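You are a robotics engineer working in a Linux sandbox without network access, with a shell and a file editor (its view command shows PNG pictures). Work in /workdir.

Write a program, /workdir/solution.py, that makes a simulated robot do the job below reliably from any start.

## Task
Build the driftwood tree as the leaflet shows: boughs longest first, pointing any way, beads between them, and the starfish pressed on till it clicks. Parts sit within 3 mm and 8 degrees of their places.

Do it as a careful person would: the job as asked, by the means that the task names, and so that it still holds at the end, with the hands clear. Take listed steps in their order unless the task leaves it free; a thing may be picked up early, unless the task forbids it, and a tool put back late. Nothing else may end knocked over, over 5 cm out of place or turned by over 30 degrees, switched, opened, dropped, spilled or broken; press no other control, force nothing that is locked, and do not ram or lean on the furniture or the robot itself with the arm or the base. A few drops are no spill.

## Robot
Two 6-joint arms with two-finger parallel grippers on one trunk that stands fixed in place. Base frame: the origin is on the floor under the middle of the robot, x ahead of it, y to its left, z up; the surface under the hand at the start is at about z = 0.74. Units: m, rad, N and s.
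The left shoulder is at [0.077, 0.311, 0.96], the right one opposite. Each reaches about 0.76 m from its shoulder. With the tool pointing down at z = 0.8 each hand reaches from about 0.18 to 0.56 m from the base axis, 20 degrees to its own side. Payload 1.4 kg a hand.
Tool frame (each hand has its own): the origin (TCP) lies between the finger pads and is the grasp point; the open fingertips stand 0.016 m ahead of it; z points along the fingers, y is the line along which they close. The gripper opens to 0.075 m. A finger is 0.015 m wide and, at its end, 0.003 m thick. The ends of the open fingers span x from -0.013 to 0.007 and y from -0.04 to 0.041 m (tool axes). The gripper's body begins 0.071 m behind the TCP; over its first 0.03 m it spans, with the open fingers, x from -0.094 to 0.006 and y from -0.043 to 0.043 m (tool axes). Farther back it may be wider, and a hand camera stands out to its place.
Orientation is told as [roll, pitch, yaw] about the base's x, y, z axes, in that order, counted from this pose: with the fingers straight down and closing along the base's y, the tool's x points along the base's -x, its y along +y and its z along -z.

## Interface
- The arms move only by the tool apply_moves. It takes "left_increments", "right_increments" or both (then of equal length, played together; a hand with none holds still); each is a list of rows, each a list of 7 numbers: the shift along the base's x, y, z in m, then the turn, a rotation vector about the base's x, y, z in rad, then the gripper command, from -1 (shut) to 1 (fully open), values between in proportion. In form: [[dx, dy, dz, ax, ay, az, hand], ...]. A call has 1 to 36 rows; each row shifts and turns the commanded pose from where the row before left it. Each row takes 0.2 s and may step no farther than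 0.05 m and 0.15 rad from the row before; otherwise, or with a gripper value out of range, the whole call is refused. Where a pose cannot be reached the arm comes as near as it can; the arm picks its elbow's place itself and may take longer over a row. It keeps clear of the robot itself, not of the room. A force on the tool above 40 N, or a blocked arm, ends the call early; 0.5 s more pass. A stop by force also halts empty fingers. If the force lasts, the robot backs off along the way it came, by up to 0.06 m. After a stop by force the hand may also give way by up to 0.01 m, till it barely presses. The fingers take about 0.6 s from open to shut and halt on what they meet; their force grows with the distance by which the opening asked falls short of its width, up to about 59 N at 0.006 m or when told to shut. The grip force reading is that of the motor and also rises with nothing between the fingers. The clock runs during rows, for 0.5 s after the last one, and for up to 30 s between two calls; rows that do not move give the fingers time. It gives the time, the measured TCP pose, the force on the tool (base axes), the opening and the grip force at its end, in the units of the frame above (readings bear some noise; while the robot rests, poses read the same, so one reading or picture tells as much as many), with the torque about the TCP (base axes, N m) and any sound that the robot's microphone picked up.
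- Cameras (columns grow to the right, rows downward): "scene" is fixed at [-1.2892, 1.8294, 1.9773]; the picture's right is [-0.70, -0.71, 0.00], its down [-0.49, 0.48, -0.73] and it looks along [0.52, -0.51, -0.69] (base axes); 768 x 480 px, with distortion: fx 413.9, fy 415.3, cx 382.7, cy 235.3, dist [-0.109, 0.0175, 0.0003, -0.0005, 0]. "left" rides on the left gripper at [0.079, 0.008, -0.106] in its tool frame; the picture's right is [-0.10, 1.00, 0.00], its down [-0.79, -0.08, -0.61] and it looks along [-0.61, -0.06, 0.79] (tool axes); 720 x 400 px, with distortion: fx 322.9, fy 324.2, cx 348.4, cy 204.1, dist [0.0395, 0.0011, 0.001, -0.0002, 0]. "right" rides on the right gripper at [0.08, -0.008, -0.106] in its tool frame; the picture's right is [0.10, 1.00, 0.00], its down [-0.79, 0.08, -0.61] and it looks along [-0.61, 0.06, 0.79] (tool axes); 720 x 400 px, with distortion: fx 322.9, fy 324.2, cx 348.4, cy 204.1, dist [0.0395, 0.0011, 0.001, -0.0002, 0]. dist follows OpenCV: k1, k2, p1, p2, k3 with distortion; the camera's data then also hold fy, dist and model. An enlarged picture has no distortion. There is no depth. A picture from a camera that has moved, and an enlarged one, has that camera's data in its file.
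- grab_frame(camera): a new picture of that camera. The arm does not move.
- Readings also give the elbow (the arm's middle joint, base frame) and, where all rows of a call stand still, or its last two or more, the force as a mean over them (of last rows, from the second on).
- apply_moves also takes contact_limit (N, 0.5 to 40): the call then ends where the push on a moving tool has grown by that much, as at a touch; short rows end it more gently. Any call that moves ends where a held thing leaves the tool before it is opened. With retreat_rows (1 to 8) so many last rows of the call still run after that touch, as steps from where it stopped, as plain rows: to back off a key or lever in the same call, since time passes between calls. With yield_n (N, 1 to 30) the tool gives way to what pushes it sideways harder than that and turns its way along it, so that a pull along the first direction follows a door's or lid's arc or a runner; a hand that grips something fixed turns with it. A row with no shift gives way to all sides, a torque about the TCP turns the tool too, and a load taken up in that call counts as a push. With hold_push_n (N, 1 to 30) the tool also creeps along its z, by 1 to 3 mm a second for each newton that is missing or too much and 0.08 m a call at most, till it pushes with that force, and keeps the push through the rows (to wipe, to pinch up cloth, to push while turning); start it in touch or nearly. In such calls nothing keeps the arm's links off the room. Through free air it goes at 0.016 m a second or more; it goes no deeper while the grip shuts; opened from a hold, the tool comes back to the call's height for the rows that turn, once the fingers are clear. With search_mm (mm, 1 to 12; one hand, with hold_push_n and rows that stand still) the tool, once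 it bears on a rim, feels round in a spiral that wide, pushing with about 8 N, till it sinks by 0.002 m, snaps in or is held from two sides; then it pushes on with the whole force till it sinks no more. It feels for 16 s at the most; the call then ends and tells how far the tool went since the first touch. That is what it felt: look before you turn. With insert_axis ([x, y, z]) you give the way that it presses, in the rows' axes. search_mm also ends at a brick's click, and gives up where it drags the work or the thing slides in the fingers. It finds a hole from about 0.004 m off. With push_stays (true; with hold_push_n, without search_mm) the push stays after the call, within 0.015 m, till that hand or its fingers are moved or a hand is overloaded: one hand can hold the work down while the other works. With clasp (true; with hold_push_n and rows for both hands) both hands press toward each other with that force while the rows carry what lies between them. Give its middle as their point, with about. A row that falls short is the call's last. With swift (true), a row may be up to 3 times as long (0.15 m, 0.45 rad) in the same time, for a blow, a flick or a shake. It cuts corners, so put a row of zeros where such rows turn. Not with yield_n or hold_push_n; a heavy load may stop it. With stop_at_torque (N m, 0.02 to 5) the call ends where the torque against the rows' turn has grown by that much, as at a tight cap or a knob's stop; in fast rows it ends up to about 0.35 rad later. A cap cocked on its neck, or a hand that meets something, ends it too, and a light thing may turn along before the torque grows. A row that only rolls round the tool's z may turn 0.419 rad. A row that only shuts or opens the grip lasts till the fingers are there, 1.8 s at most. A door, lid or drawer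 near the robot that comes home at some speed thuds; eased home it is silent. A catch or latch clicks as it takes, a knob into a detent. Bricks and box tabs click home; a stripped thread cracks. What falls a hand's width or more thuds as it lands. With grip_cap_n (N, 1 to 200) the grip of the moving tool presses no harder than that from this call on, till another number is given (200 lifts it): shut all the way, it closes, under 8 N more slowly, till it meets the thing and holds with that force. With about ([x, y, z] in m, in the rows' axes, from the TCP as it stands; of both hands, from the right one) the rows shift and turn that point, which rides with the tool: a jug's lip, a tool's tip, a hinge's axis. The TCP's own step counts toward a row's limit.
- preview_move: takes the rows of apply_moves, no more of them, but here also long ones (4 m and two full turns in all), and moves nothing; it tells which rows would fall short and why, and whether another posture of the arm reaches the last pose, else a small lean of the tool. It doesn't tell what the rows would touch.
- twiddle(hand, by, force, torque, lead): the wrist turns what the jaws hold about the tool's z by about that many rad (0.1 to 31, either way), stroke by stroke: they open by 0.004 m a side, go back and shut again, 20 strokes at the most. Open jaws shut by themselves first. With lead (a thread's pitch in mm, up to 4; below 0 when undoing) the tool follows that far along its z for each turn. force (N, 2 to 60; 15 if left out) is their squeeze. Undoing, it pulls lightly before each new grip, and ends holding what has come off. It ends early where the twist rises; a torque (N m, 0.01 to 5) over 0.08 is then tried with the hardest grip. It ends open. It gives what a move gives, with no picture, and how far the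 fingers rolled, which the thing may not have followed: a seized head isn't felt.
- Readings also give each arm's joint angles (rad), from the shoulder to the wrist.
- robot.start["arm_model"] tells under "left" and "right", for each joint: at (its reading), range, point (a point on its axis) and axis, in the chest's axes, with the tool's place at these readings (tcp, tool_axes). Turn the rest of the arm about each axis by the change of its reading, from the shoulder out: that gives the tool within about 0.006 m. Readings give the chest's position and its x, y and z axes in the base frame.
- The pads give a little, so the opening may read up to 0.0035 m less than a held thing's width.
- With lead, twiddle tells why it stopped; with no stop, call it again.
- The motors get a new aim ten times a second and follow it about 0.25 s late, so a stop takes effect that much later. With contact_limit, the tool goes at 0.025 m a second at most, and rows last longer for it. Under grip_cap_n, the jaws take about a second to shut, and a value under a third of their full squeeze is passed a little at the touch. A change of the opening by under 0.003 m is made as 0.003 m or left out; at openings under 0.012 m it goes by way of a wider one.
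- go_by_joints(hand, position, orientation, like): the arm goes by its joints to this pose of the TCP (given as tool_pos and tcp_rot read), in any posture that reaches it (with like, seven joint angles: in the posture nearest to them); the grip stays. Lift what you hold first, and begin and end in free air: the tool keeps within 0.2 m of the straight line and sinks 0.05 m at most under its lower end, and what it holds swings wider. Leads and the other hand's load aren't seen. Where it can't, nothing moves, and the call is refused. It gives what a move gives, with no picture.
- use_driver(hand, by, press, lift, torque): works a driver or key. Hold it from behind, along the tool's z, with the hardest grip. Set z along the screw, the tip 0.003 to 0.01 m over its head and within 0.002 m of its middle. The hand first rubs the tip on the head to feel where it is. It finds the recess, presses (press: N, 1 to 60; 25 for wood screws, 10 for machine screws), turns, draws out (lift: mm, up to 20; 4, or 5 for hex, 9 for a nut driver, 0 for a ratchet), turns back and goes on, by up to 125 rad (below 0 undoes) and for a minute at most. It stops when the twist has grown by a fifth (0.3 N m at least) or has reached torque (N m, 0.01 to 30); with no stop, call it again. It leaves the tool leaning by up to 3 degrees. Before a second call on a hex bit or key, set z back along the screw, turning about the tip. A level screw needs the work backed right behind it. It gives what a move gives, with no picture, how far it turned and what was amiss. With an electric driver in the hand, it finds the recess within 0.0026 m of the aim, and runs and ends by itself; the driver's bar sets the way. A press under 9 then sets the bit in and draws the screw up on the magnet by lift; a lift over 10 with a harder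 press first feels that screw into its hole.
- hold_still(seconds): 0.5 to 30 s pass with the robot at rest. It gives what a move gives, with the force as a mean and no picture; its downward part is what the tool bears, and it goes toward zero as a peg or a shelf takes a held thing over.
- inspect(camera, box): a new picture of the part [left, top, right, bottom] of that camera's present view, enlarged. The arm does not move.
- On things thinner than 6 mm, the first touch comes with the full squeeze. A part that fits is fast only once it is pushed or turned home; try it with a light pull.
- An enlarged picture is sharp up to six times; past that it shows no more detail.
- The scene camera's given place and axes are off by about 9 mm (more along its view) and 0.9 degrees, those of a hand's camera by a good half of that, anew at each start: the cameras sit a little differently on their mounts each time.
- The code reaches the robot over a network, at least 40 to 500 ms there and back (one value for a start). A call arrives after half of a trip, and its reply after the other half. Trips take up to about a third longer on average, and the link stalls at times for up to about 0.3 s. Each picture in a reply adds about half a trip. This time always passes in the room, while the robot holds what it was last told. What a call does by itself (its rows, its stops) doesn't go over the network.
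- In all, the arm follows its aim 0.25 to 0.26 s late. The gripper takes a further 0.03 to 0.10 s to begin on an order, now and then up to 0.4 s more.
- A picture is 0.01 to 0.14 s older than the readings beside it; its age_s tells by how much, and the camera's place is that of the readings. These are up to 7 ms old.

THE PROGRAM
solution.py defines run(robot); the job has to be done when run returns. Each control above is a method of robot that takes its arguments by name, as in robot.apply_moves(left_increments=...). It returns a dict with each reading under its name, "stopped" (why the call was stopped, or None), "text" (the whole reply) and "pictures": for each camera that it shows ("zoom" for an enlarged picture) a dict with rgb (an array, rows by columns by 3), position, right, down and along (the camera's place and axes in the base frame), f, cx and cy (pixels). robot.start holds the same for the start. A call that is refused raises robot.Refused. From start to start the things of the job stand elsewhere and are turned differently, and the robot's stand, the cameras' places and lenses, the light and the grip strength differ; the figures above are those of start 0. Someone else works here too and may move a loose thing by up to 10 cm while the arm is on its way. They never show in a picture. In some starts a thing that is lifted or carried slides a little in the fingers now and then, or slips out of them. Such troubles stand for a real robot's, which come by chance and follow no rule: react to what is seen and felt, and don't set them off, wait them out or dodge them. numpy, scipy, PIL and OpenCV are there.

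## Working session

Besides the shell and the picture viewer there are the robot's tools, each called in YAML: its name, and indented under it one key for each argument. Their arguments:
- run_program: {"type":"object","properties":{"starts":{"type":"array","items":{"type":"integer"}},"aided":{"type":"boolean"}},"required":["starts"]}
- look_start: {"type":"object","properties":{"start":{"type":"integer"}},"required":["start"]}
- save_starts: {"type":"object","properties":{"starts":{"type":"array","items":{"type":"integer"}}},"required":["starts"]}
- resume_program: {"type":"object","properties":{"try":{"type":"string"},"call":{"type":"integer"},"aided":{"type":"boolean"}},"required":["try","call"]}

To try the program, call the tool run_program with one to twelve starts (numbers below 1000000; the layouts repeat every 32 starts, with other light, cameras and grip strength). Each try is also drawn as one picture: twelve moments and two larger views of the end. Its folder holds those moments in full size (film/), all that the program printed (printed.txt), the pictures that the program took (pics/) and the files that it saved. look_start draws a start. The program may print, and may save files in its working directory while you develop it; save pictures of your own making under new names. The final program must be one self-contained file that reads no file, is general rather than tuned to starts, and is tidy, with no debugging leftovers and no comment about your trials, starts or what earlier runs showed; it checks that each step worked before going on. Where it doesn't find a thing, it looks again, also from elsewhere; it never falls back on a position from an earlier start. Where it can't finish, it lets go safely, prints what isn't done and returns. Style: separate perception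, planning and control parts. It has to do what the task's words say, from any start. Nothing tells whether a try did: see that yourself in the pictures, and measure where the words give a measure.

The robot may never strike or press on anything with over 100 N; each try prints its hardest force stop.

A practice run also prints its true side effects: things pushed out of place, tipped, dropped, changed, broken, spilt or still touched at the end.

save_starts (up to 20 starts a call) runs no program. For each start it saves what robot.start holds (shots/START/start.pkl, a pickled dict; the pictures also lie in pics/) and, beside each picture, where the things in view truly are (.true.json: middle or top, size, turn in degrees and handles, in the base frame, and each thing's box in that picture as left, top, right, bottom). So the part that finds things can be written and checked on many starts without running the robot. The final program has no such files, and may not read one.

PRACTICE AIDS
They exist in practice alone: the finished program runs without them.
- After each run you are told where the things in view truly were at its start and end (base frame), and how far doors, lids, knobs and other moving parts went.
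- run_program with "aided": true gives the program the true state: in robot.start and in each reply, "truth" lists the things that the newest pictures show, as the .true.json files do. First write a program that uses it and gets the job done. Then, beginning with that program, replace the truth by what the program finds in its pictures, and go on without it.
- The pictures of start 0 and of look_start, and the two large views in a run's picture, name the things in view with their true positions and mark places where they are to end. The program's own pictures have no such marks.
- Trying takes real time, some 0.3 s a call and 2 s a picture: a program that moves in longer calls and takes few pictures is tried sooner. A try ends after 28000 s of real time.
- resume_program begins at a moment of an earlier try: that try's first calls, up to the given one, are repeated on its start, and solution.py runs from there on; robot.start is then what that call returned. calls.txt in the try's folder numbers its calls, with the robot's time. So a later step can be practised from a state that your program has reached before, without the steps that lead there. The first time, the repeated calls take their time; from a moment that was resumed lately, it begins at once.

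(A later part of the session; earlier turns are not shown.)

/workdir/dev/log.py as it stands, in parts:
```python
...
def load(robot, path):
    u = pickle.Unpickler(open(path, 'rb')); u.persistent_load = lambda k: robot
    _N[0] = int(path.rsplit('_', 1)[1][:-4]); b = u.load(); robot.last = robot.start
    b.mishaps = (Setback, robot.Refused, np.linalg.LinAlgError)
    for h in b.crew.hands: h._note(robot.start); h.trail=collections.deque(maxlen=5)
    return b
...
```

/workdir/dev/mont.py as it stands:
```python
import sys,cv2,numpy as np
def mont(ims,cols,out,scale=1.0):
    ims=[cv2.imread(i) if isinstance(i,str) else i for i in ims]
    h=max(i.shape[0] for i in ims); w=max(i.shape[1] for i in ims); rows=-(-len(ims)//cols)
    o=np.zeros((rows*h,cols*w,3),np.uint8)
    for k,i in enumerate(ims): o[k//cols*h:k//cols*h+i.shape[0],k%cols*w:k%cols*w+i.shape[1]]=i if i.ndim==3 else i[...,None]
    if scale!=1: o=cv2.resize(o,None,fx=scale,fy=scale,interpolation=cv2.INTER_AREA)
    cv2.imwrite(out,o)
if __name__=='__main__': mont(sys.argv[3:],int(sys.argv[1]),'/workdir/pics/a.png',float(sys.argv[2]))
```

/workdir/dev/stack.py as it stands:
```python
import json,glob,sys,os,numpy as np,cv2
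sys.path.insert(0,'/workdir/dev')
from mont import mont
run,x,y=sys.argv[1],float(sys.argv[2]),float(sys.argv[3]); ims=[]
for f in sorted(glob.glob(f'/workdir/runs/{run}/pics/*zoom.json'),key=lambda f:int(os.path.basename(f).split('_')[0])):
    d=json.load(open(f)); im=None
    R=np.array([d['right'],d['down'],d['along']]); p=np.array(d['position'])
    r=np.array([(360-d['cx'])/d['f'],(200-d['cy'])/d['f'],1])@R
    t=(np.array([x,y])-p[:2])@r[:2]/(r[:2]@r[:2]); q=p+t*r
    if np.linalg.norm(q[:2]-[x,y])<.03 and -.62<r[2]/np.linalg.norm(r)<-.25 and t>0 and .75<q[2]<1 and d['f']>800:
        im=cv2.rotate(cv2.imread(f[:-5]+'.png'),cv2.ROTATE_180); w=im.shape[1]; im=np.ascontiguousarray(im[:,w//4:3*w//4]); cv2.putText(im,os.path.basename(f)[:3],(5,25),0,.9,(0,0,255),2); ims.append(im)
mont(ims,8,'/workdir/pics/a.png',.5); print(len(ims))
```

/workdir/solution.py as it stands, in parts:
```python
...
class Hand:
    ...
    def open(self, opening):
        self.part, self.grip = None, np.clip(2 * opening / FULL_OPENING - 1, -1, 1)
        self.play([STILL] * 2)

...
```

View /workdir/pics/a.png

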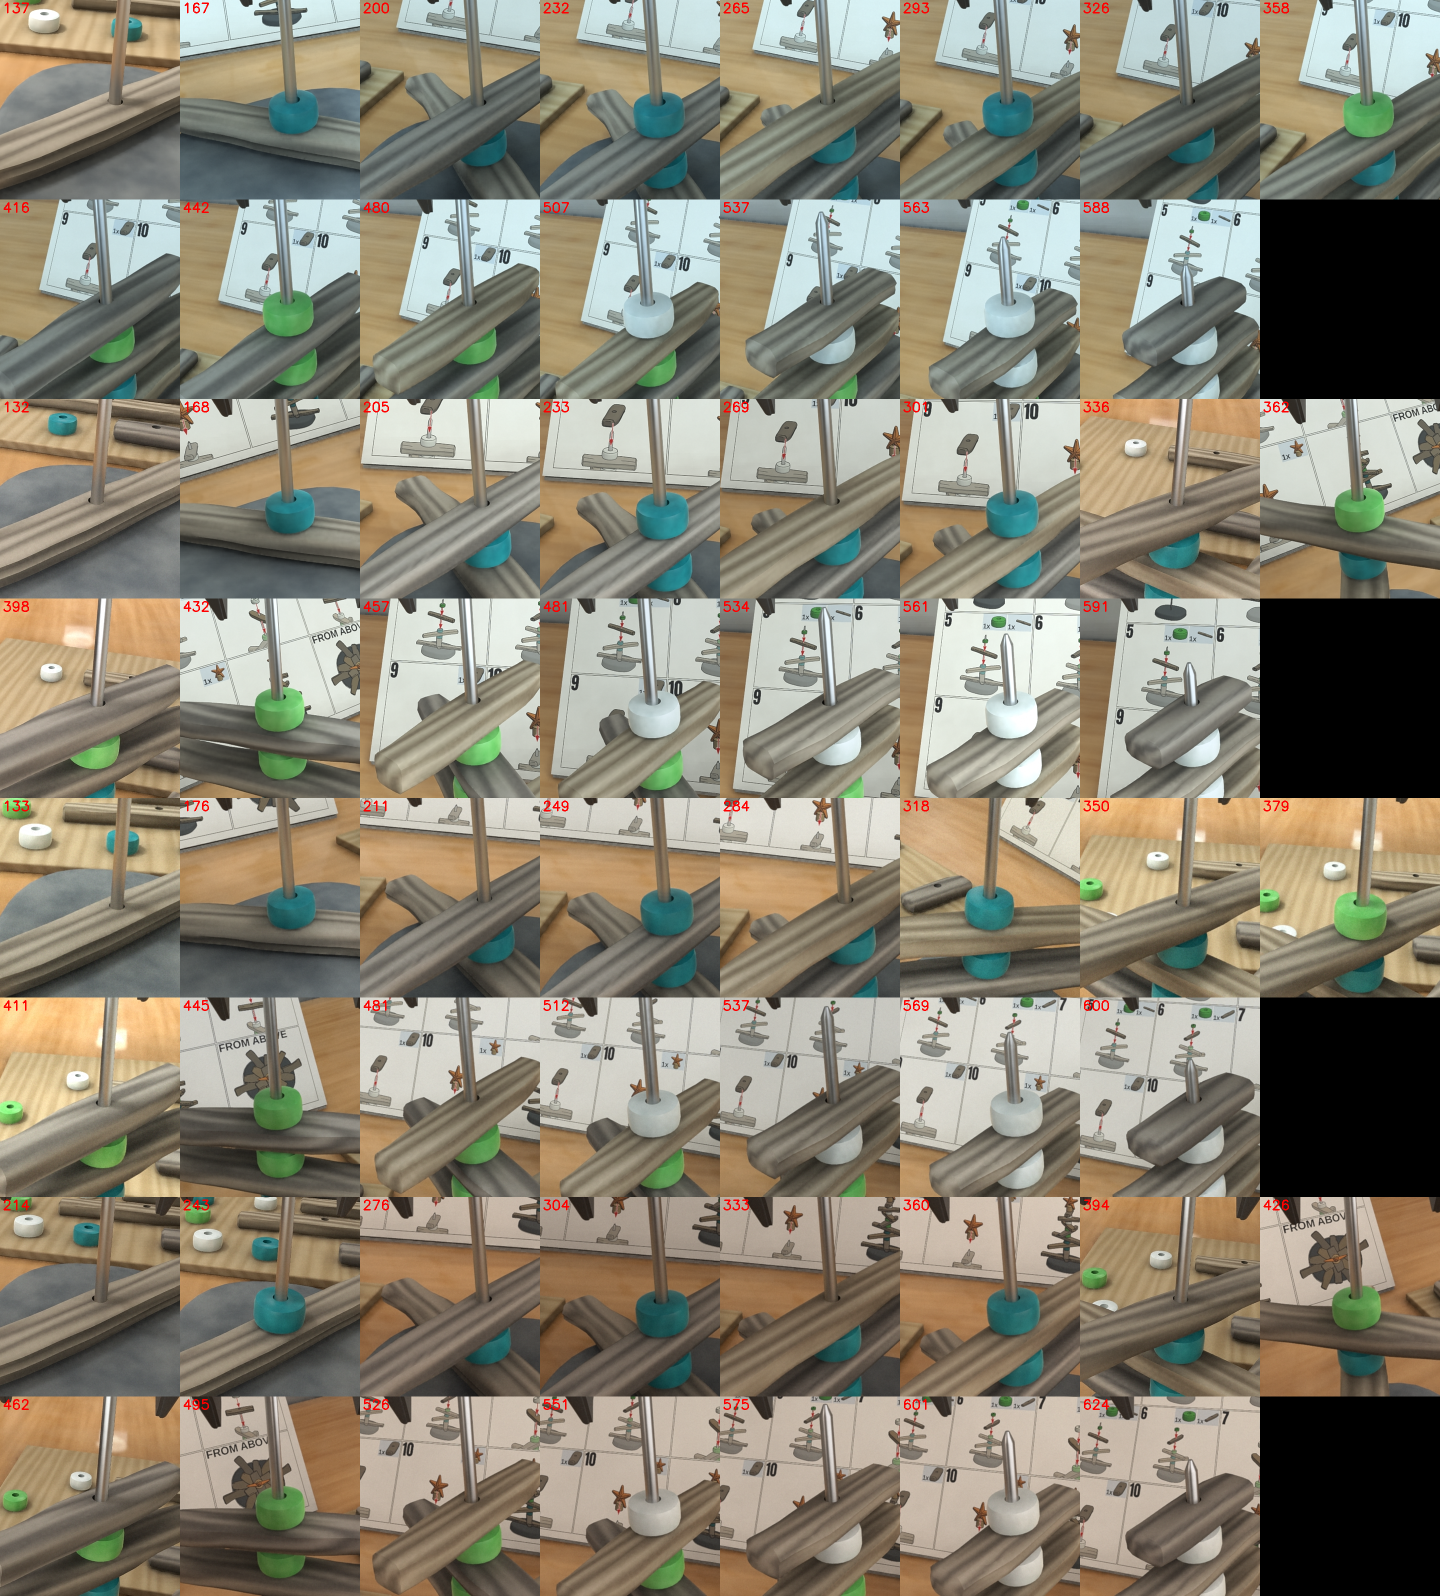

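run_program:
  starts: [218,191,183,180,189,195]

```text
start 218: the program ran to its end; ended at 1872 s after 620 calls; force stops 0; side effects: none; picture: runs/075_start218/film.png
truly, at the start (base frame, m): driftwood bough middle [0.518, -0.248, 0.755], turned 5.0 degrees; teal glass bead middle [0.525, 0.278, 0.754], turned -81.0 degrees; driftwood bough middle [0.504, 0.45, 0.755], turned 7.0 degrees; teal glass bead middle [0.44, -0.195, 0.754], turned -87.0 degrees; driftwood bough middle [0.548, 0.34, 0.755], turned 10.0 degrees; teal glass bead middle [0.424, 0.38, 0.754], turned -81.0 degrees; driftwood bough middle [0.548, -0.131, 0.755], turned 5.0 degrees; green glass bead middle [0.427, -0.137, 0.754], turned -87.0 degrees; driftwood bough middle [0.56, -0.188, 0.755], turned 1.0 degrees; green glass bead middle [0.429, 0.322, 0.754], turned -81.0 degrees; driftwood bough middle [0.567, 0.401, 0.755], turned 10.0 degrees; white glass bead middle [0.478, 0.388, 0.754], turned -81.0 degrees; driftwood bough middle [0.571, -0.072, 0.755], turned 5.0 degrees; white glass bead middle [0.461, 0.268, 0.754], turned -81.0 degrees; driftwood bough middle [0.601, 0.289, 0.755], turned 7.0 degrees; starfish topper middle [0.459, -0.08, 0.783], turned -87.0 degrees
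truly, at the end (base frame, m): driftwood bough middle [0.508, 0.095, 0.777], turned 45.0 degrees; teal glass bead middle [0.508, 0.094, 0.816], turned -101.0 degrees; driftwood bough middle [0.508, 0.094, 0.803], turned -23.0 degrees; teal glass bead middle [0.508, 0.095, 0.841], turned -58.0 degrees; driftwood bough middle [0.508, 0.095, 0.829], turned -26.0 degrees; teal glass bead middle [0.509, 0.095, 0.79], turned -118.0 degrees; driftwood bough middle [0.509, 0.095, 0.854], turned 39.0 degrees; green glass bead middle [0.508, 0.095, 0.893], turned -61.0 degrees; driftwood bough middle [0.507, 0.096, 0.88], turned 42.0 degrees; green glass bead middle [0.508, 0.095, 0.867], turned -109.0 degrees; driftwood bough middle [0.508, 0.095, 0.906], turned -24.0 degrees; white glass bead middle [0.508, 0.095, 0.945], turned -119.0 degrees; driftwood bough middle [0.508, 0.094, 0.932], turned -21.0 degrees; white glass bead middle [0.509, 0.095, 0.919], turned -98.0 degrees; driftwood bough middle [0.508, 0.094, 0.958], turned -25.0 degrees; starfish topper middle [0.508, 0.095, 1.003], turned -40.0 degrees
The tree is built, and the starfish has clicked home.

start 191: the program ran to its end; ended at 1585 s after 552 calls; force stops 0; side effects: none; picture: runs/075_start191/film.png
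truly, at the start (base frame, m): driftwood bough middle [0.473, -0.137, 0.755], turned -1.0 degrees; teal glass bead middle [0.428, 0.366, 0.754], turned -96.0 degrees; driftwood bough middle [0.451, 0.538, 0.755], turned -8.0 degrees; teal glass bead middle [0.401, -0.076, 0.754], turned -93.0 degrees; driftwood bough middle [0.466, 0.421, 0.755], turned -5.0 degrees; teal glass bead middle [0.355, 0.49, 0.754], turned -96.0 degrees; driftwood bough middle [0.515, -0.024, 0.755], turned -1.0 degrees; green glass bead middle [0.394, -0.018, 0.754], turned -93.0 degrees; driftwood bough middle [0.521, -0.082, 0.755], turned -5.0 degrees; green glass bead middle [0.345, 0.433, 0.754], turned -96.0 degrees; driftwood bough middle [0.499, 0.475, 0.755], turned -5.0 degrees; white glass bead middle [0.41, 0.485, 0.754], turned -96.0 degrees; driftwood bough middle [0.544, 0.033, 0.755], turned -1.0 degrees; white glass bead middle [0.363, 0.373, 0.754], turned -96.0 degrees; driftwood bough middle [0.504, 0.358, 0.755], turned -8.0 degrees; starfish topper middle [0.467, 0.064, 0.756], turned 108.0 degrees
truly, at the end (base frame, m): driftwood bough middle [0.459, 0.196, 0.777], turned -12.0 degrees; teal glass bead middle [0.459, 0.195, 0.79], turned -125.0 degrees; driftwood bough middle [0.458, 0.194, 0.803], turned -13.0 degrees; teal glass bead middle [0.459, 0.195, 0.816], turned -59.0 degrees; driftwood bough middle [0.459, 0.195, 0.829], turned -16.0 degrees; teal glass bead middle [0.458, 0.195, 0.841], turned -142.0 degrees; driftwood bough middle [0.458, 0.195, 0.854], turned -17.0 degrees; green glass bead middle [0.459, 0.195, 0.893], turned -65.0 degrees; driftwood bough middle [0.459, 0.196, 0.88], turned -13.0 degrees; green glass bead middle [0.458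, 0.195, 0.867], turned -125.0 degrees; driftwood bough middle [0.458, 0.195, 0.906], turned -13.0 degrees; white glass bead middle [0.458, 0.195, 0.945], turned -137.0 degrees; driftwood bough middle [0.458, 0.195, 0.932], turned -11.0 degrees; white glass bead middle [0.458, 0.195, 0.919], turned -125.0 degrees; driftwood bough middle [0.458, 0.195, 0.958], turned -13.0 degrees; starfish topper middle [0.458, 0.194, 1.003], turned 82.0 degrees
The tree is built, and the starfish has clicked home.

start 183: the program ran to its end; ended at 1632 s after 595 calls; force stops 0; side effects: none; picture: runs/075_start183/film.png
truly, at the start (base frame, m): driftwood bough middle [0.488, -0.224, 0.755], turned 4.0 degrees; teal glass bead middle [0.451, 0.265, 0.754], turned -94.0 degrees; driftwood bough middle [0.469, 0.438, 0.755], turned -6.0 degrees; teal glass bead middle [0.411, -0.169, 0.754], turned -88.0 degrees; driftwood bough middle [0.487, 0.32, 0.755], turned -3.0 degrees; teal glass bead middle [0.375, 0.387, 0.754], turned -94.0 degrees; driftwood bough middle [0.519, -0.107, 0.755], turned 4.0 degrees; green glass bead middle [0.398, -0.112, 0.754], turned -88.0 degrees; driftwood bough middle [0.531, -0.164, 0.755], turned 0.0 degrees; green glass bead middle [0.367, 0.329, 0.754], turned -94.0 degrees; driftwood bough middle [0.519, 0.376, 0.755], turned -3.0 degrees; white glass bead middle [0.414, 0.388, 0.754], turned 3.0 degrees; driftwood bough middle [0.543, -0.048, 0.755], turned 4.0 degrees; white glass bead middle [0.386, 0.27, 0.754], turned -94.0 degrees; driftwood bough middle [0.528, 0.259, 0.755], turned -6.0 degrees; starfish topper middle [0.41, -0.042, 0.756], turned -137.0 degrees
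truly, at the end (base frame, m): driftwood bough middle [0.458, 0.096, 0.777], turned 48.0 degrees; teal glass bead middle [0.458, 0.095, 0.816], turned -110.0 degrees; driftwood bough middle [0.457, 0.094, 0.803], turned -27.0 degrees; teal glass bead middle [0.459, 0.095, 0.841], turned -66.0 degrees; driftwood bough middle [0.458, 0.095, 0.829], turned -29.0 degrees; teal glass bead middle [0.458, 0.095, 0.79], turned -140.0 degrees; driftwood bough middle [0.458, 0.095, 0.854], turned 42.0 degrees; green glass bead middle [0.458, 0.096, 0.893], turned -69.0 degrees; driftwood bough middle [0.458, 0.095, 0.88], turned 47.0 degrees; green glass bead middle [0.458, 0.094, 0.867], turned -142.0 degrees; driftwood bough middle [0.458, 0.095, 0.906], turned -27.0 degrees; white glass bead middle [0.458, 0.095, 0.945], turned -40.0 degrees; white glass bead middle [0.458, 0.095, 0.919], turned -117.0 degrees; driftwood bough middle [0.458, 0.094, 0.958], turned -27.0 degrees; starfish topper middle [0.458, 0.094, 1.003], turned 63.0 degrees; left driftwood board middle [0.463, 0.351, 0.744], turned -94.0 degrees
The tree is built, and the starfish has clicked home.

start 180: the program ran to its end; ended at 1750 s after 630 calls; force stops 0; side effects: none; picture: runs/075_start180/film.png
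truly, at the start (base frame, m): driftwood bough middle [0.568, -0.291, 0.755], turned 0.0 degrees; teal glass bead middle [0.554, 0.206, 0.754], turned -90.0 degrees; driftwood bough middle [0.558, 0.38, 0.755], turned -2.0 degrees; teal glass bead middle [0.495, -0.231, 0.754], turned -92.0 degrees; driftwood bough middle [0.586, 0.265, 0.755], turned 1.0 degrees; teal glass bead middle [0.468, 0.322, 0.754], turned -90.0 degrees; driftwood bough middle [0.608, -0.177, 0.755], turned 0.0 degrees; green glass bead middle [0.487, -0.172, 0.754], turned -92.0 degrees; driftwood bough middle [0.615, -0.234, 0.755], turned -4.0 degrees; green glass bead middle [0.465, 0.264, 0.754], turned -90.0 degrees; driftwood bough middle [0.613, 0.323, 0.755], turned 1.0 degrees; white glass bead middle [0.523, 0.322, 0.754], turned -90.0 degrees; driftwood bough middle [0.636, -0.12, 0.755], turned 0.0 degrees; white glass bead middle [0.489, 0.206, 0.754], turned -90.0 degrees; driftwood bough middle [0.631, 0.207, 0.755], turned -2.0 degrees; starfish topper middle [0.422, -0.085, 0.748], turned -54.0 degrees
truly, at the end (base frame, m): driftwood bough middle [0.558, 0.046, 0.777], turned 37.0 degrees; teal glass bead middle [0.559, 0.045, 0.816], turned -104.0 degrees; driftwood bough middle [0.558, 0.045, 0.803], turned -26.0 degrees; teal glass bead middle [0.558, 0.045, 0.841], turned -78.0 degrees; driftwood bough middle [0.558, 0.045, 0.829], turned -29.0 degrees; teal glass bead middle [0.558, 0.046, 0.79], turned -122.0 degrees; driftwood bough middle [0.559, 0.045, 0.854], turned 32.0 degrees; green glass bead middle [0.559, 0.045, 0.893], turned -71.0 degrees; driftwood bough middle [0.558, 0.045, 0.88], turned 33.0 degrees; green glass bead middle [0.558, 0.045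, 0.867], turned -101.0 degrees; driftwood bough middle [0.558, 0.045, 0.906], turned -26.0 degrees; white glass bead middle [0.559, 0.045, 0.945], turned -120.0 degrees; driftwood bough middle [0.558, 0.046, 0.932], turned -26.0 degrees; white glass bead middle [0.559, 0.045, 0.919], turned -102.0 degrees; driftwood bough middle [0.559, 0.045, 0.958], turned -26.0 degrees; starfish topper middle [0.558, 0.045, 1.003], turned 45.0 degrees
With 5 parts on the rod: the teal is not where it was.
The tree is built, and the starfish has clicked home.

start 189: the program ran to its end; ended at 1665 s after 598 calls; force stops 0; side effects: none; picture: runs/075_start189/film.png
truly, at the start (base frame, m): driftwood bough middle [0.421, -0.128, 0.755], turned -1.0 degrees; teal glass bead middle [0.405, 0.355, 0.754], turned -124.0 degrees; driftwood bough middle [0.418, 0.518, 0.755], turned -10.0 degrees; teal glass bead middle [0.349, -0.066, 0.754], turned -93.0 degrees; driftwood bough middle [0.43, 0.4, 0.755], turned -7.0 degrees; teal glass bead middle [0.321, 0.473, 0.754], turned -98.0 degrees; driftwood bough middle [0.464, -0.015, 0.755], turned -1.0 degrees; green glass bead middle [0.343, -0.007, 0.754], turned -93.0 degrees; driftwood bough middle [0.469, -0.073, 0.755], turned -5.0 degrees; green glass bead middle [0.31, 0.416, 0.754], turned -98.0 degrees; driftwood bough middle [0.465, 0.454, 0.755], turned -7.0 degrees; white glass bead middle [0.376, 0.465, 0.754], turned -98.0 degrees; driftwood bough middle [0.493, 0.042, 0.755], turned -1.0 degrees; white glass bead middle [0.326, 0.355, 0.754], turned -98.0 degrees; driftwood bough middle [0.467, 0.336, 0.755], turned -10.0 degrees; starfish topper middle [0.4, 0.045, 0.756], turned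 157.0 degrees
truly, at the end (base frame, m): driftwood bough middle [0.409, 0.195, 0.777], turned -15.0 degrees; teal glass bead middle [0.409, 0.195, 0.841], turned -148.0 degrees; driftwood bough middle [0.408, 0.194, 0.803], turned -16.0 degrees; teal glass bead middle [0.408, 0.194, 0.79], turned -61.0 degrees; driftwood bough middle [0.409, 0.195, 0.829], turned -18.0 degrees; teal glass bead middle [0.409, 0.195, 0.816], turned -144.0 degrees; driftwood bough middle [0.408, 0.195, 0.854], turned -20.0 degrees; green glass bead middle [0.408, 0.195, 0.867], turned -63.0 degrees; driftwood bough middle [0.408, 0.196, 0.88], turned -16.0 degrees; green glass bead middle [0.408, 0.195, 0.893], turned -154.0 degrees; driftwood bough middle [0.408, 0.195, 0.906], turned -15.0 degrees; white glass bead middle [0.409, 0.195, 0.945], turned -141.0 degrees; driftwood bough middle [0.408, 0.194, 0.932], turned -15.0 degrees; white glass bead middle [0.409, 0.195, 0.919], turned -134.0 degrees; driftwood bough middle [0.408, 0.195, 0.958], turned -15.0 degrees; starfish topper middle [0.408, 0.194, 1.003], turned 77.0 degrees
With 2 parts on the rod: the left hand was stopped on its way.
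With 11 parts on the rod: the left hand was stopped on its way.
With 11 parts on the rod: the left hand was stopped on its way.
With 11 parts on the rod: the left hand was stopped on its way.
With 11 parts on the rod: the left hand was stopped on its way.
The tree is built, and the starfish has clicked home.

start 195: the program ran to its end; ended at 1629 s after 578 calls; force stops 0; side effects: none; picture: runs/075_start195/film.png
truly, at the start (base frame, m): driftwood bough middle [0.498, -0.188, 0.755], turned 3.0 degrees; teal glass bead middle [0.432, 0.313, 0.754], turned -111.0 degrees; driftwood bough middle [0.499, 0.474, 0.755], turned -23.0 degrees; teal glass bead middle [0.423, -0.131, 0.754], turned -89.0 degrees; driftwood bough middle [0.483, 0.356, 0.755], turned -20.0 degrees; teal glass bead middle [0.394, 0.452, 0.754], turned -111.0 degrees; driftwood bough middle [0.533, -0.072, 0.755], turned 3.0 degrees; green glass bead middle [0.412, -0.073, 0.754], turned -89.0 degrees; driftwood bough middle [0.543, -0.129, 0.755], turned -1.0 degrees; green glass bead middle [0.37, 0.399, 0.754], turned -111.0 degrees; driftwood bough middle [0.529, 0.4, 0.755], turned -20.0 degrees; white glass bead middle [0.445, 0.432, 0.754], turned -111.0 degrees; driftwood bough middle [0.558, -0.013, 0.755], turned 3.0 degrees; white glass bead middle [0.371, 0.336, 0.754], turned -111.0 degrees; driftwood bough middle [0.504, 0.285, 0.755], turned -23.0 degrees; starfish topper middle [0.357, 0.01, 0.748], turned -165.0 degrees
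truly, at the end (base frame, m): driftwood bough middle [0.457, 0.145, 0.777], turned 53.0 degrees; teal glass bead middle [0.459, 0.145, 0.816], turned -135.0 degrees; driftwood bough middle [0.458, 0.145, 0.803], turned -22.0 degrees; teal glass bead middle [0.458, 0.145, 0.841], turned -59.0 degrees; driftwood bough middle [0.458, 0.145, 0.829], turned -23.0 degrees; teal glass bead middle [0.458, 0.145, 0.79], turned -157.0 degrees; driftwood bough middle [0.458, 0.144, 0.854], turned -24.0 degrees; green glass bead middle [0.458, 0.146, 0.893], turned -63.0 degrees; driftwood bough middle [0.459, 0.146, 0.88], turned -24.0 degrees; green glass bead middle [0.458, 0.145, 0.867], turned -150.0 degrees; driftwood bough middle [0.458, 0.146, 0.906], turned -22.0 degrees; white glass bead middle [0.459, 0.145, 0.945], turned -151.0 degrees; white glass bead middle [0.458, 0.144, 0.919], turned -139.0 degrees; driftwood bough middle [0.457, 0.145, 0.958], turned -27.0 degrees; starfish topper middle [0.459, 0.145, 1.003], turned 147.0 degrees; left driftwood board middle [0.468, 0.392, 0.744], turned -111.0 degrees
The tree is built, and the starfish has clicked home.
```

```bash
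cd /workdir; for a in "183 .458 .095" "195 .458 .145" "189 .408 .195"; do set -- $a; python3 dev/stack.py 075_start$1 $2 $3; cp pics/a.png pics/stack_$1.png; done; python3 -c "
import cv2,numpy as np
cv2.imwrite('pics/a.png',np.vstack([cv2.imread(f'/workdir/pics/stack_{s}.png') for s in (183,195,189)]))"; head -5 runs/075_start189/calls.txt | cut -c1-300; grep -n -i -E "stop|meet|short|block|refus" runs/075_start189/calls.txt | cut -c1-260 | head -40; cat runs/075_start189/printed.txt
```

```text
15
15
15
1 3.0 s apply_moves
2 3.1 s inspect
3 6.2 s apply_moves
4 6.3 s inspect
5 9.5 s apply_moves
With 2 parts on the rod: the left hand was stopped on its way.
With 11 parts on the rod: the left hand was stopped on its way.
With 11 parts on the rod: the left hand was stopped on its way.
With 11 parts on the rod: the left hand was stopped on its way.
With 11 parts on the rod: the left hand was stopped on its way.
The tree is built, and the starfish has clicked home.
```

View /workdir/pics/a.png

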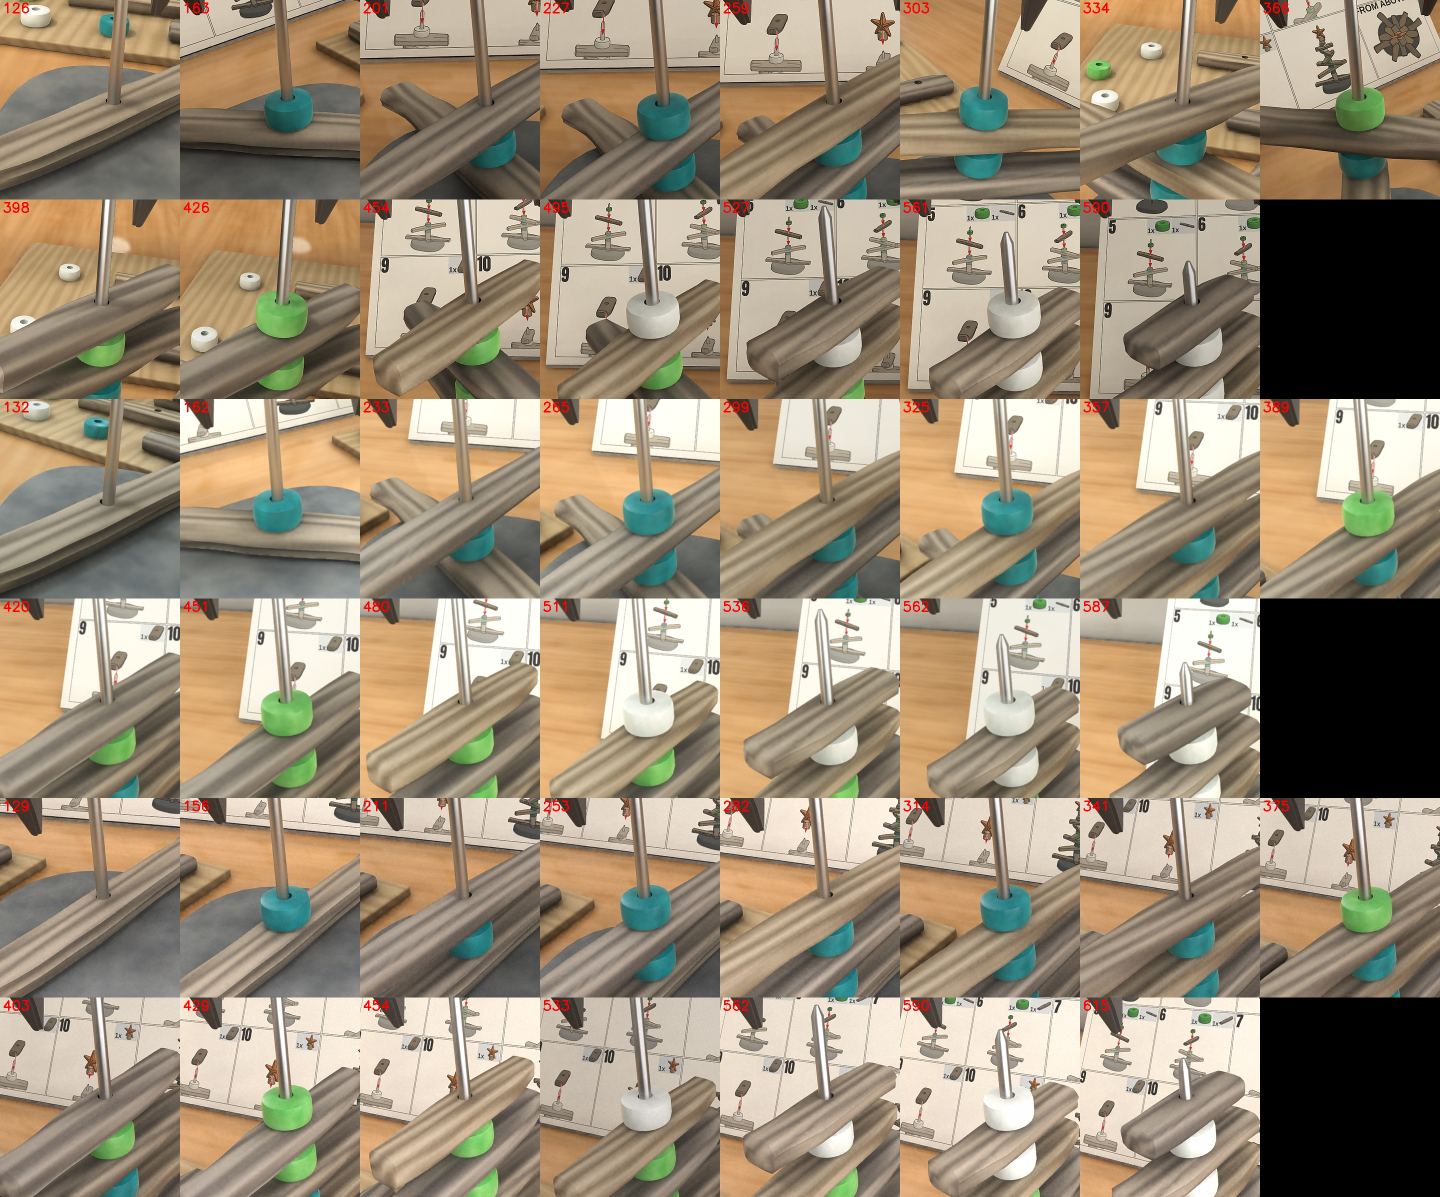

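```bash
cd /workdir && sed -n '/^class Hand/,/^class Scout/p' solution.py
```

```text
class Hand:
    """Moves one arm, works its fingers and takes its camera's pictures. Poses are true poses."""

    def __init__(self, robot, side):
        self.robot, self.side = robot, side
        self.arm = Arm(robot.start, side)
        self.other = None
        self.grip = 1.0
        self.part = None
        self.held = None  # the pose of that part in the tool's frame
        self.grasp = None  # the tool's pose in that part's frame when the fingers had just closed
        self.trail = collections.deque(maxlen=5)  # where its latest legs through free air began
        self._note(robot.start)

    def _note(self, reply):
        self.reply, self.reading = reply, read_pose(reply, self.side)
        self.joints = np.array(reply[self.side + "_joint angles"])[Arm.JOINTS]
        self.opening = reply[self.side + "_gripper_width"]
        self.force = np.array(reply[self.side + "_contact_force"])

    @property
    def pose(self):
        return self.arm.true_pose(self.reading, self.joints)

    @property
    def shape(self):
        return Shape(self.arm, self.opening, [self.part.balls(self.held)] if self.part else [])

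    @property
    def mouth(self):
        """The lower end of the held part's hole, in the tool's frame."""
        return self.held @ (-UP * self.part.height)

    @property
    def holds_well(self):
        least, most = GOOD_GRIPS[gripped(self.part, self.grasp)]
        return least < self.opening < most

    @property
    def emptied(self):
        """Whether the fingers have lost the part that they had."""
        return self.part is not None and self.opening < 0.004

    def _send(self, steps, **options):
        rows = [[*map(float, step), float(self.grip)] for step in steps]
        reply = self.robot.apply_moves(**{self.side + "_increments": rows}, **options)
        self._note(reply)
        self.other._note(reply)
        for hand in (self, self.other):
            if hand.emptied:
                raise Setback(f"the {hand.part.kind} has slipped out of the {hand.side} hand")
        return not (reply["stopped"] or "out of reach" in reply["text"])

    def play(self, steps, **options):
        """Plays shifts and turns. Tells whether they ran to their end."""
        ran = all(self._send(steps[first:first + 36], **options) for first in range(0, len(steps), 36))
        if not ran and self.part and not self.holds_well:
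            self._send([STILL] * 3)  # a stop halts the fingers too; if they are empty, they close now
        return ran

    def follow(self, *legs, pace=GENTLE, **options):
        """Goes through the poses of each leg, and comes softly to rest at its end."""
        start = self.pose
        here, steps = self.arm.reading_at(start), []
        for leg in legs:
            for pose in eased([start, *leg], pace):
                for there in here.way_to(self.arm.reading_at(pose), 0.048, 0.145):
                    steps.append(np.r_[there.p - here.p, turn_between(here.R, there.R)])
                    here = there
            start = leg[-1]
        return self.play(steps + [STILL] * (1 if pace <= GENTLE else 3), **options)

    def move(self, goal, **options):
        return self.follow([goal], **options)

    def arrive(self, goal, tolerance, tries=4, leeway=0.0, **options):
        """Moves to `goal`, and takes up what the soft joints have left of the way. It may be stopped within `leeway` of it."""
        for _ in range(tries):
            near = abs(goal.p - self.pose.p) < tolerance
            if near.all() and np.linalg.norm(turn_between(self.pose.R, goal.R)) < 1.2 * DEG:
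                return
            if not self.move(goal.shifted(UP * (self.pose.p - goal.p) * near), **options):
                if np.linalg.norm(goal.p - self.pose.p) < leeway:
                    return
                raise Setback(f"the {self.side} hand was stopped on its way")

    def withdraw(self):
        """Draws the fingers back along their length, less far where the arm cannot fold any more."""
        poses = [self.pose.shifted(-self.pose.R[:, 2] * back) for back in (0.05, 0.04, 0.03, 0.02)]
        self.move(next((pose for pose in poses if self.arm.slack(pose) > 0), poses[-1]))

    def wiggle(self, goal):
        """Keeps the downward push, and goes twice round a small circle over `goal` to free what sticks."""
        middle = goal.shifted(UP * (self.pose.p - goal.p))
        circle = [middle.shifted(0.0035 * level(facing(goal) + angle)) for angle in np.arange(4, 21) * 45 * DEG]
        return self.follow(circle + [middle], pace=GENTLE / 6)

    def _bear_down(self, anchor, pushes):
        """Goes through these downward pushes, one a row. The joints give way under them, so they are aimed past their places.
        What the tool has strayed sideways or turned from the reading `anchor` is taken up."""
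        aims = [self.arm.chain(self.joints + self.arm.lag_under(self.joints, -UP * push))[0] for push in pushes]
        strayed = np.r_[(anchor.p - self.reading.p) * [1, 1, 0], turn_between(self.reading.R, anchor.R)]
        steps = [np.r_[b.p - a.p, turn_between(a.R, b.R)] + strayed / (len(aims) - 1) for a, b in zip(aims, aims[1:])]
        return self.play(steps + [STILL])

    def press(self, force):
        """Feels whether the tool rests on something. If so, presses down on that and lets up again.
        Tells whether it has been borne, and whether something clicked."""
        anchor = self.reading
        push = FEELING if self._bear_down(anchor, np.linspace(0, FEELING, 4)) else 0.0
        if anchor.p[2] - self.reading.p[2] > 0.015:
            return False, False
        is_let_up = self._bear_down(anchor, np.r_[np.linspace(push, force, 10), force, np.linspace(force, 0, 10)])
        clicked = any(sound in self.reply["text"] for sound in ("click", "snap"))
        if not is_let_up and self.force[2] > FEELING:
            self._bear_down(anchor, np.linspace(self.force[2], 0, 10))
        return True, clicked

    def open(self, opening):
        self.part, self.grip = None, np.clip(2 * opening / FULL_OPENING - 1, -1, 1)
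        self.play([STILL] * 2)

    def close_on(self, part, force):
        self.grip = -1.0
        self.play([STILL] * 2, grip_cap_n=force)
        held = self.pose.inverse() @ part.pose
        self.part, self.held = part, Pose(held.p * [1, 0, 1], held.R)  # the fingers have centred it
        self.grasp = self.held.inverse()

    def look(self, points=None):
        """A picture that takes in these points, or all that the camera sees."""
        low, high = np.zeros(2), self.arm.frame_size
        if points is not None:
            local = (self.pose @ self.arm.mount).local(points)
            pixels = local[:, :2] / np.maximum(local[:, 2:], 0.02) * self.arm.lens[0] + self.arm.lens[1:]
            low = np.clip(pixels.min(0), 0, self.arm.frame_size - [120, 66])
            high = np.clip(pixels.max(0), low + [120, 66], self.arm.frame_size)
        reply = self.robot.inspect(camera=self.side, box=[int(edge) for edge in (*low, *high)])
        view = View(reply["pictures"]["zoom"], self.arm, self.joints, self.opening)
        self.reading = view.reading
        return view


class Crew:
    """Takes the two hands through free air, one at a time."""

    def __init__(self, robot, bench):
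        self.bench = bench
        self.hands = left, right = [Hand(robot, side) for side in SIDES]
        left.other, right.other = right, left
        self.arms = [hand.arm for hand in self.hands]

    def hand_of(self, arm):
        return self.hands[self.arms.index(arm)]

    def nearest_first(self, place):
        """The hands that are free."""
        return sorted((hand for hand in self.hands if hand.part is None), key=lambda hand: np.linalg.norm(place - hand.arm.shoulder))

    def _travel(self, hand, goal):
        """Tells whether there was a free way."""
        blocks = hand.other.shape.blocks(hand.other.pose, 0.02)
        if clearance(hand.shape.at(goal), blocks) < 0.025:
            return False
        legs = plan_route(hand.shape, hand.pose, goal, blocks + self.bench.blocks(rod_margin=0.02), hand.trail)
        if legs is None:
            return False
        hand.trail.extend([hand.pose] + [leg[-1] for leg in legs[:-1]])
        arrived = hand.follow(*legs, pace=BRISK / 2 if hand.part else BRISK)
        if hand.reply["stopped"]:
            raise Setback(f"the {hand.side} arm was stopped on its way")
        return arrived

    def reach(self, hand, goal):
        """Takes a hand to `goal` if there is a way. The other one makes room if it has to and is free."""
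        return self._travel(hand, goal) or (hand.other.part is None and self._travel(hand.other, rest_pose(hand.other.side))
                                            and self._travel(hand, goal))

    def go(self, hand, goal):
        if not self.reach(hand, goal):
            raise Setback(f"the {hand.side} hand has no free way")

    def park(self, hand):
        if np.linalg.norm(hand.pose.p - rest_pose(hand.side).p) > 0.02:
            self.go(hand, rest_pose(hand.side))

    def look_at(self, hand, target, half, heading, elevation, distance):
        """A view of the box round `target`; None if the hand cannot get to a place for it."""
        blocks = self.bench.blocks(rod_margin=0.02) + (hand.other.shape.blocks(hand.other.pose, 0.04) if hand.other.part else [])
        pose = viewpoint(hand.arm, target, heading, elevation, distance, blocks)
        if pose is None or not self.reach(hand, pose):
            return None
        return hand.look(corners(target, half))


# ======================================================================================
# Looking about
# ======================================================================================

def outward(hand):
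    return 1 if hand.side == "left" else -1


def ahead_of(hand, place):
    return bearing(place - hand.arm.shoulder)


class Scout:
```

```bash
cd /workdir && python3 - <<'E'
import json,glob,os,numpy as np
fs=sorted(glob.glob('runs/075_start189/pics/*.json'),key=lambda f:int(os.path.basename(f).split('_')[0]))
fs=[f for f in fs if 'true' not in f]
print(json.load(open(fs[5])).keys())
for f in fs:
    n=int(os.path.basename(f).split('_')[0])
    if 156<=n<=200 or 454<=n<=520:
        d=json.load(open(f)); print(os.path.basename(f),np.round(d['position'],3),np.round(d['along'],2),round(d['f']))
E
sed -n '/^class Builder/,/def gauge/p' solution.py | head -170
```

```text
dict_keys(['position', 'right', 'down', 'along', 'f', 'cx', 'cy', 'age_s'])
156_zoom.json [0.234 0.105 0.903] [ 0.87  0.42 -0.25] 879
159_zoom.json [0.311 0.541 0.937] [ 0.69 -0.23 -0.69] 350
162_zoom.json [0.241 0.558 0.856] [ 0.92 -0.26 -0.28] 1018
167_zoom.json [0.323 0.459 0.943] [ 0.64  0.3  -0.71] 392
169_zoom.json [0.253 0.511 0.876] [ 0.92 -0.06 -0.38] 338
172_zoom.json [0.31  0.45  0.987] [ 0.6   0.27 -0.75] 460
174_zoom.json [0.305 0.441 0.94 ] [ 0.63  0.29 -0.72] 444
176_zoom.json [0.23  0.496 0.874] [ 0.93 -0.07 -0.37] 338
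178_zoom.json [0.315 0.351 0.88 ] [ 0.5   0.77 -0.39] 445
181_zoom.json [0.29  0.524 0.937] [ 0.68 -0.24 -0.69] 350
184_zoom.json [0.223 0.55  0.858] [ 0.91 -0.32 -0.28] 967
196_zoom.json [ 0.526 -0.067  0.888] [-0.45  0.88  0.16] 1463
198_zoom.json [0.214 0.024 0.882] [0.62 0.67 0.41] 1391
454_zoom.json [0.235 0.106 1.019] [ 0.87  0.42 -0.25] 884
458_zoom.json [0.217 0.332 0.936] [ 0.7   0.07 -0.71] 693
460_zoom.json [0.186 0.333 0.86 ] [ 0.94  0.12 -0.33] 925
463_zoom.json [0.217 0.333 0.934] [ 0.7   0.07 -0.71] 690
465_zoom.json [0.148 0.415 0.893] [ 0.85 -0.38 -0.37] 772
467_zoom.json [0.199 0.243 0.874] [ 0.72  0.57 -0.4 ] 741
470_zoom.json [0.219 0.332 0.935] [ 0.7   0.08 -0.71] 701
472_zoom.json [0.185 0.333 0.862] [ 0.94  0.12 -0.33] 941
475_zoom.json [0.217 0.334 0.934] [ 0.7   0.07 -0.71] 690
477_zoom.json [0.147 0.415 0.892] [ 0.85 -0.38 -0.37] 776
479_zoom.json [0.2   0.242 0.875] [ 0.72  0.57 -0.4 ] 741
482_zoom.json [0.217 0.362 0.935] [ 0.7  -0.12 -0.71] 668
484_zoom.json [0.184 0.371 0.86 ] [ 0.94 -0.14 -0.31] 938
487_zoom.json [0.217 0.334 0.935] [ 0.7   0.06 -0.71] 697
489_zoom.json [0.148 0.413 0.893] [ 0.85 -0.36 -0.37] 776
491_zoom.json [0.198 0.243 0.875] [ 0.72  0.57 -0.4 ] 741
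495_zoom.json [0.217 0.362 0.934] [ 0.7  -0.12 -0.7 ] 679
497_zoom.json [0.186 0.372 0.861] [ 0.94 -0.14 -0.32] 925
500_zoom.json [0.218 0.333 0.935] [ 0.7   0.07 -0.71] 686
502_zoom.json [0.147 0.414 0.892] [ 0.85 -0.37 -0.37] 772
504_zoom.json [0.199 0.244 0.876] [ 0.72  0.57 -0.4 ] 745
507_zoom.json [0.228 0.303 0.936] [ 0.65  0.26 -0.71] 655
509_zoom.json [0.196 0.298 0.861] [ 0.87  0.36 -0.33] 938
518_zoom.json [ 0.461 -0.028  0.896] [-0.26  0.74  0.62] 1207
520_zoom.json [0.165 0.045 0.891] [0.78 0.61 0.13] 1532
class Builder:
    def __init__(self, robot):
        self.mishaps = (Setback, robot.Refused, ValueError, IndexError)  # the last two, of a picture that shows nothing usable
        self.bench = Bench()
        self.crew = Crew(robot, self.bench)
        self.scout = Scout(self.crew)
        self.last_seen = WORK_MIDDLE  # where a part that has gone missing was last
        self.vain_searches = 0
        self.surveyed = self.clicked = False

    # ---- choosing a part ----

    def choose(self):
        """A plan for the next part, or for one that has to be moved first."""
        bench = self.bench
        wanted, doubled = bench.wanted(), bench.doubled_boughs()
        for part in [part for part in bench.parts if part in doubled or not part.certain and (part in wanted or part.kind == "star")]:
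            self.scout.examine(part)
        if not bench.wanted() and not self.scout.search(self.last_seen, bench.wanted):
            self.vain_searches += 1
            bench.infer_odd_boughs()
            raise Setback(f"the next {bench.next_kind} is not to be found")
        plan = plan_next(self.crew.arms, bench)
        if plan is None:
            places = np.array([part.pose.p for part in bench.wanted()])
            for part in bench.parts:
                part.failures.clear()
            for part in [part for part in bench.parts if np.linalg.norm(places - part.pose.p, axis=1).min() < 0.12]:
                self.scout.examine(part)
            raise Setback(f"the next {bench.next_kind} cannot be taken as it lies")
        if not plan.part.certain:
            self.scout.examine(plan.part)
            return self.choose()
        return plan

    # ---- taking it, and laying it down ----

    def confirm(self, part, view):
        self.last_seen = part.pose.p
        if not self.scout.sight(part, view):
            part.certain = False
            raise Setback(f"the {part.kind} is not where it was")

    def take(self, hand, plan):
        bench, part, grasp = self.bench, plan.part, plan.grasp
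        hand.open(approach_opening(part, grasp))
        part.marks = []
        view = self.scout.look_before_taking(hand, part, facing(part.pose @ grasp))
        if view is not None:
            self.confirm(part, view)
        self.crew.go(hand, before_grasp(part.pose @ grasp))
        if not part.is_standing_star:  # which shows edge on from here
            self.confirm(part, hand.look(corners(part.pose.p, [0.045, 0.045, 0.008])))
        is_due = part in bench.wanted() or not plan.on_rod
        if not (is_due and can_reach(hand.arm, part, part.pose, grasp, shrunk(bench.blocks([part]), 0.002))):
            raise Setback(f"the {part.kind} does not lie as it seemed")
        tool = part.pose @ grasp
        part.certain = False
        hand.arrive(tool.shifted(UP * 0.022), np.array([0.0015, 0.0015, 0.006]), 3)
        hand.arrive(tool, 0.001, 3, leeway=0.004 if plan.on_rod else 0.008, contact_limit=8)
        hand.close_on(part, SQUEEZES.get(part.kind, SQUEEZES["bead"]))
        has_socket = part.is_lying_star and hand.opening > GOOD_GRIPS["bead or socket"][0]  # which will do to move it aside
        if not (hand.holds_well or has_socket and not plan.on_rod):
            hand.open(approach_opening(part, grasp))
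            raise Setback(f"the fingers have no good grip on the {part.kind}")
        bench.parts.remove(part)
        if part.kind == "bough":
            bench.vacated.append((part.pose.p - UP * part.height, bearing(part.pose.R[:, 0])))
        shift = way_out(part, bench)
        if shift.any():
            part.pose = part.pose.shifted(shift)
            hand.move(hand.pose.shifted(shift + UP * 0.01), contact_limit=12)
        hand.move(hand.pose.shifted(UP * APPROACH))

    def set_down(self, hand, goal):
        """Lowers the held part as it was grasped; if it has turned in the fingers since, the table turns it back.
        Tells whether it has got down."""
        tool = goal @ hand.grasp
        self.crew.go(hand, tool.shifted(UP * APPROACH))
        hand.arrive(tool.shifted(UP * 0.015), np.array([0.003, 0.003, 0.006]), 2, leeway=APPROACH, contact_limit=10)
        hand.move(tool.shifted(-UP * 0.002), contact_limit=5)
        return hand.pose.p[2] < tool.p[2] + 0.012

    def lay_down(self, hand, goal):
        part, is_put_back = hand.part, goal is hand.part.pose
        is_down = self.set_down(hand, goal)
        if not is_down and "robot's body" in hand.reply["text"]:
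            goal = goal.shifted([0.012, 0, 0])
            is_down = self.set_down(hand, goal)
        if not (is_down or is_put_back):
            raise Setback(f"the {part.kind} does not get down to the table")
        part.pose, part.floor = goal, part.floor + goal.p[2] - part.pose.p[2]
        part.rests.append(goal)
        self.bench.parts.append(part)
        hand.open(approach_opening(part, hand.grasp))
        hand.move(before_grasp(hand.pose))

    # ---- on the rod ----

    def line_up(self, hand, axes):
        """Moves the held part till its hole is just over the rod's tip. Gives the tool's pose at which the two would meet."""
        tip = self.bench.tip
        for attempt in range(6):
            if hand.part.is_lying_star and attempt < 3:
                self.scout.gauge_lean(hand)
                axes = righted(hand.arm, axes, hand.held, hand.mouth, self.bench)
                if (axes @ hand.held.R)[2, 2] < np.cos(15 * DEG):
                    raise Setback("the starfish has turned too far in the fingers")
            self.scout.gauge(hand)
            offset = hand.pose @ hand.mouth - tip
            meeting = Pose.placing(hand.mouth, tip, axes)
            is_over = np.linalg.norm(offset[:2]) < 0.0013 + 0.0002 * attempt and 0.002 < offset[2] < 2 * HOVER
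            if is_over and hand.pose.is_near(meeting, np.inf, 2.5 * DEG):
                return meeting
            hand.arrive(meeting.shifted(UP * HOVER), np.array([0.0007, 0.0007, 0.004]), 2)
        raise Setback(f"the {hand.part.kind} cannot be lined up with the rod")

    @staticmethod
    def lower(hand, goal):
        """Tells whether the hand has got down to `goal`. If not, it no longer pushes."""
        ran = hand.move(goal, contact_limit=6, pace=GENTLE / 2)
        if ran and hand.pose.p[2] > goal.p[2] + 0.007:
            ran = hand.wiggle(goal)
        lag = hand.pose.p - goal.p
        if ran and np.linalg.norm(lag) > 0.009:
            hand.move(hand.pose.shifted(UP * lag[2]))
        return np.linalg.norm(lag) <= 0.009

    def thread(self, hand, goal):
        bench, part = self.bench, hand.part
        meeting = Pose.placing(hand.mouth, bench.tip, (goal @ hand.grasp).R)
        fall = free_fall(hand.arm, part, hand.grasp, goal, bench, bench.blocks())
        self.crew.go(hand, meeting.shifted(UP * 3 * HOVER))
        for _ in range(2):
            hand.arrive(meeting.shifted(UP * 1.5 * HOVER), np.array([0.002, 0.002, 0.004]), 2)
            meeting = self.line_up(hand, meeting.R)
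            if self.lower(hand, meeting.shifted(-UP * ENTRY)) or self.is_on_rod(hand) and not hand.holds_well:
                break
        else:
            hand.arrive(meeting.shifted(UP * 2 * HOVER), 0.004)
            raise Setback(f"the {part.kind} does not go on the rod")
        self.crew.park(hand.other)
        depth = max(bench.tip[2] - (goal.p[2] - part.height) - fall, ENTRY)
        for stage in np.linspace(ENTRY, depth, int((depth - ENTRY) / 0.04 + 1.95))[1:]:
            if not self.lower(hand, meeting.shifted(-UP * stage)):
                break
        self.let_go(hand)

    def is_on_rod(self, hand):
        mouth = hand.pose @ hand.mouth
        return np.linalg.norm((mouth - self.bench.tip)[:2]) < 0.02 and mouth[2] < self.bench.tip[2] - 0.006

    def let_go(self, hand):
        """Opens the fingers, and sees whether what they had has become a part of the tree or where else it is."""
        bench, part, pose = self.bench, hand.part, hand.pose @ hand.held
        self.last_seen = pose.p
        hand.open(approach_opening(part, hand.grasp))
        hand.withdraw()
        if np.linalg.norm((pose.p - bench.tip)[:2]) < 0.03:
            seat = ROD_TOP - STAR_SEAT if part.kind == "star" else bench.seat
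            part.pose = Pose(bench.rod(seat + part.height), turn(UP * bearing(pose.R[:, 0])))
            bench.tree.append(part)
            if part.kind == "star" or self.scout.stack_reaches(hand, bench.seat, part.height / 2):
                return
            bench.tree.pop()
        count = sum(other.kind == part.kind for other in bench.parts)
        self.scout.search(pose.p, lambda: sum(other.kind == part.kind for other in bench.parts) > count)

    def press_star(self):
        """Presses on the starfish's shoulders, harder each time, till it clicks."""
```

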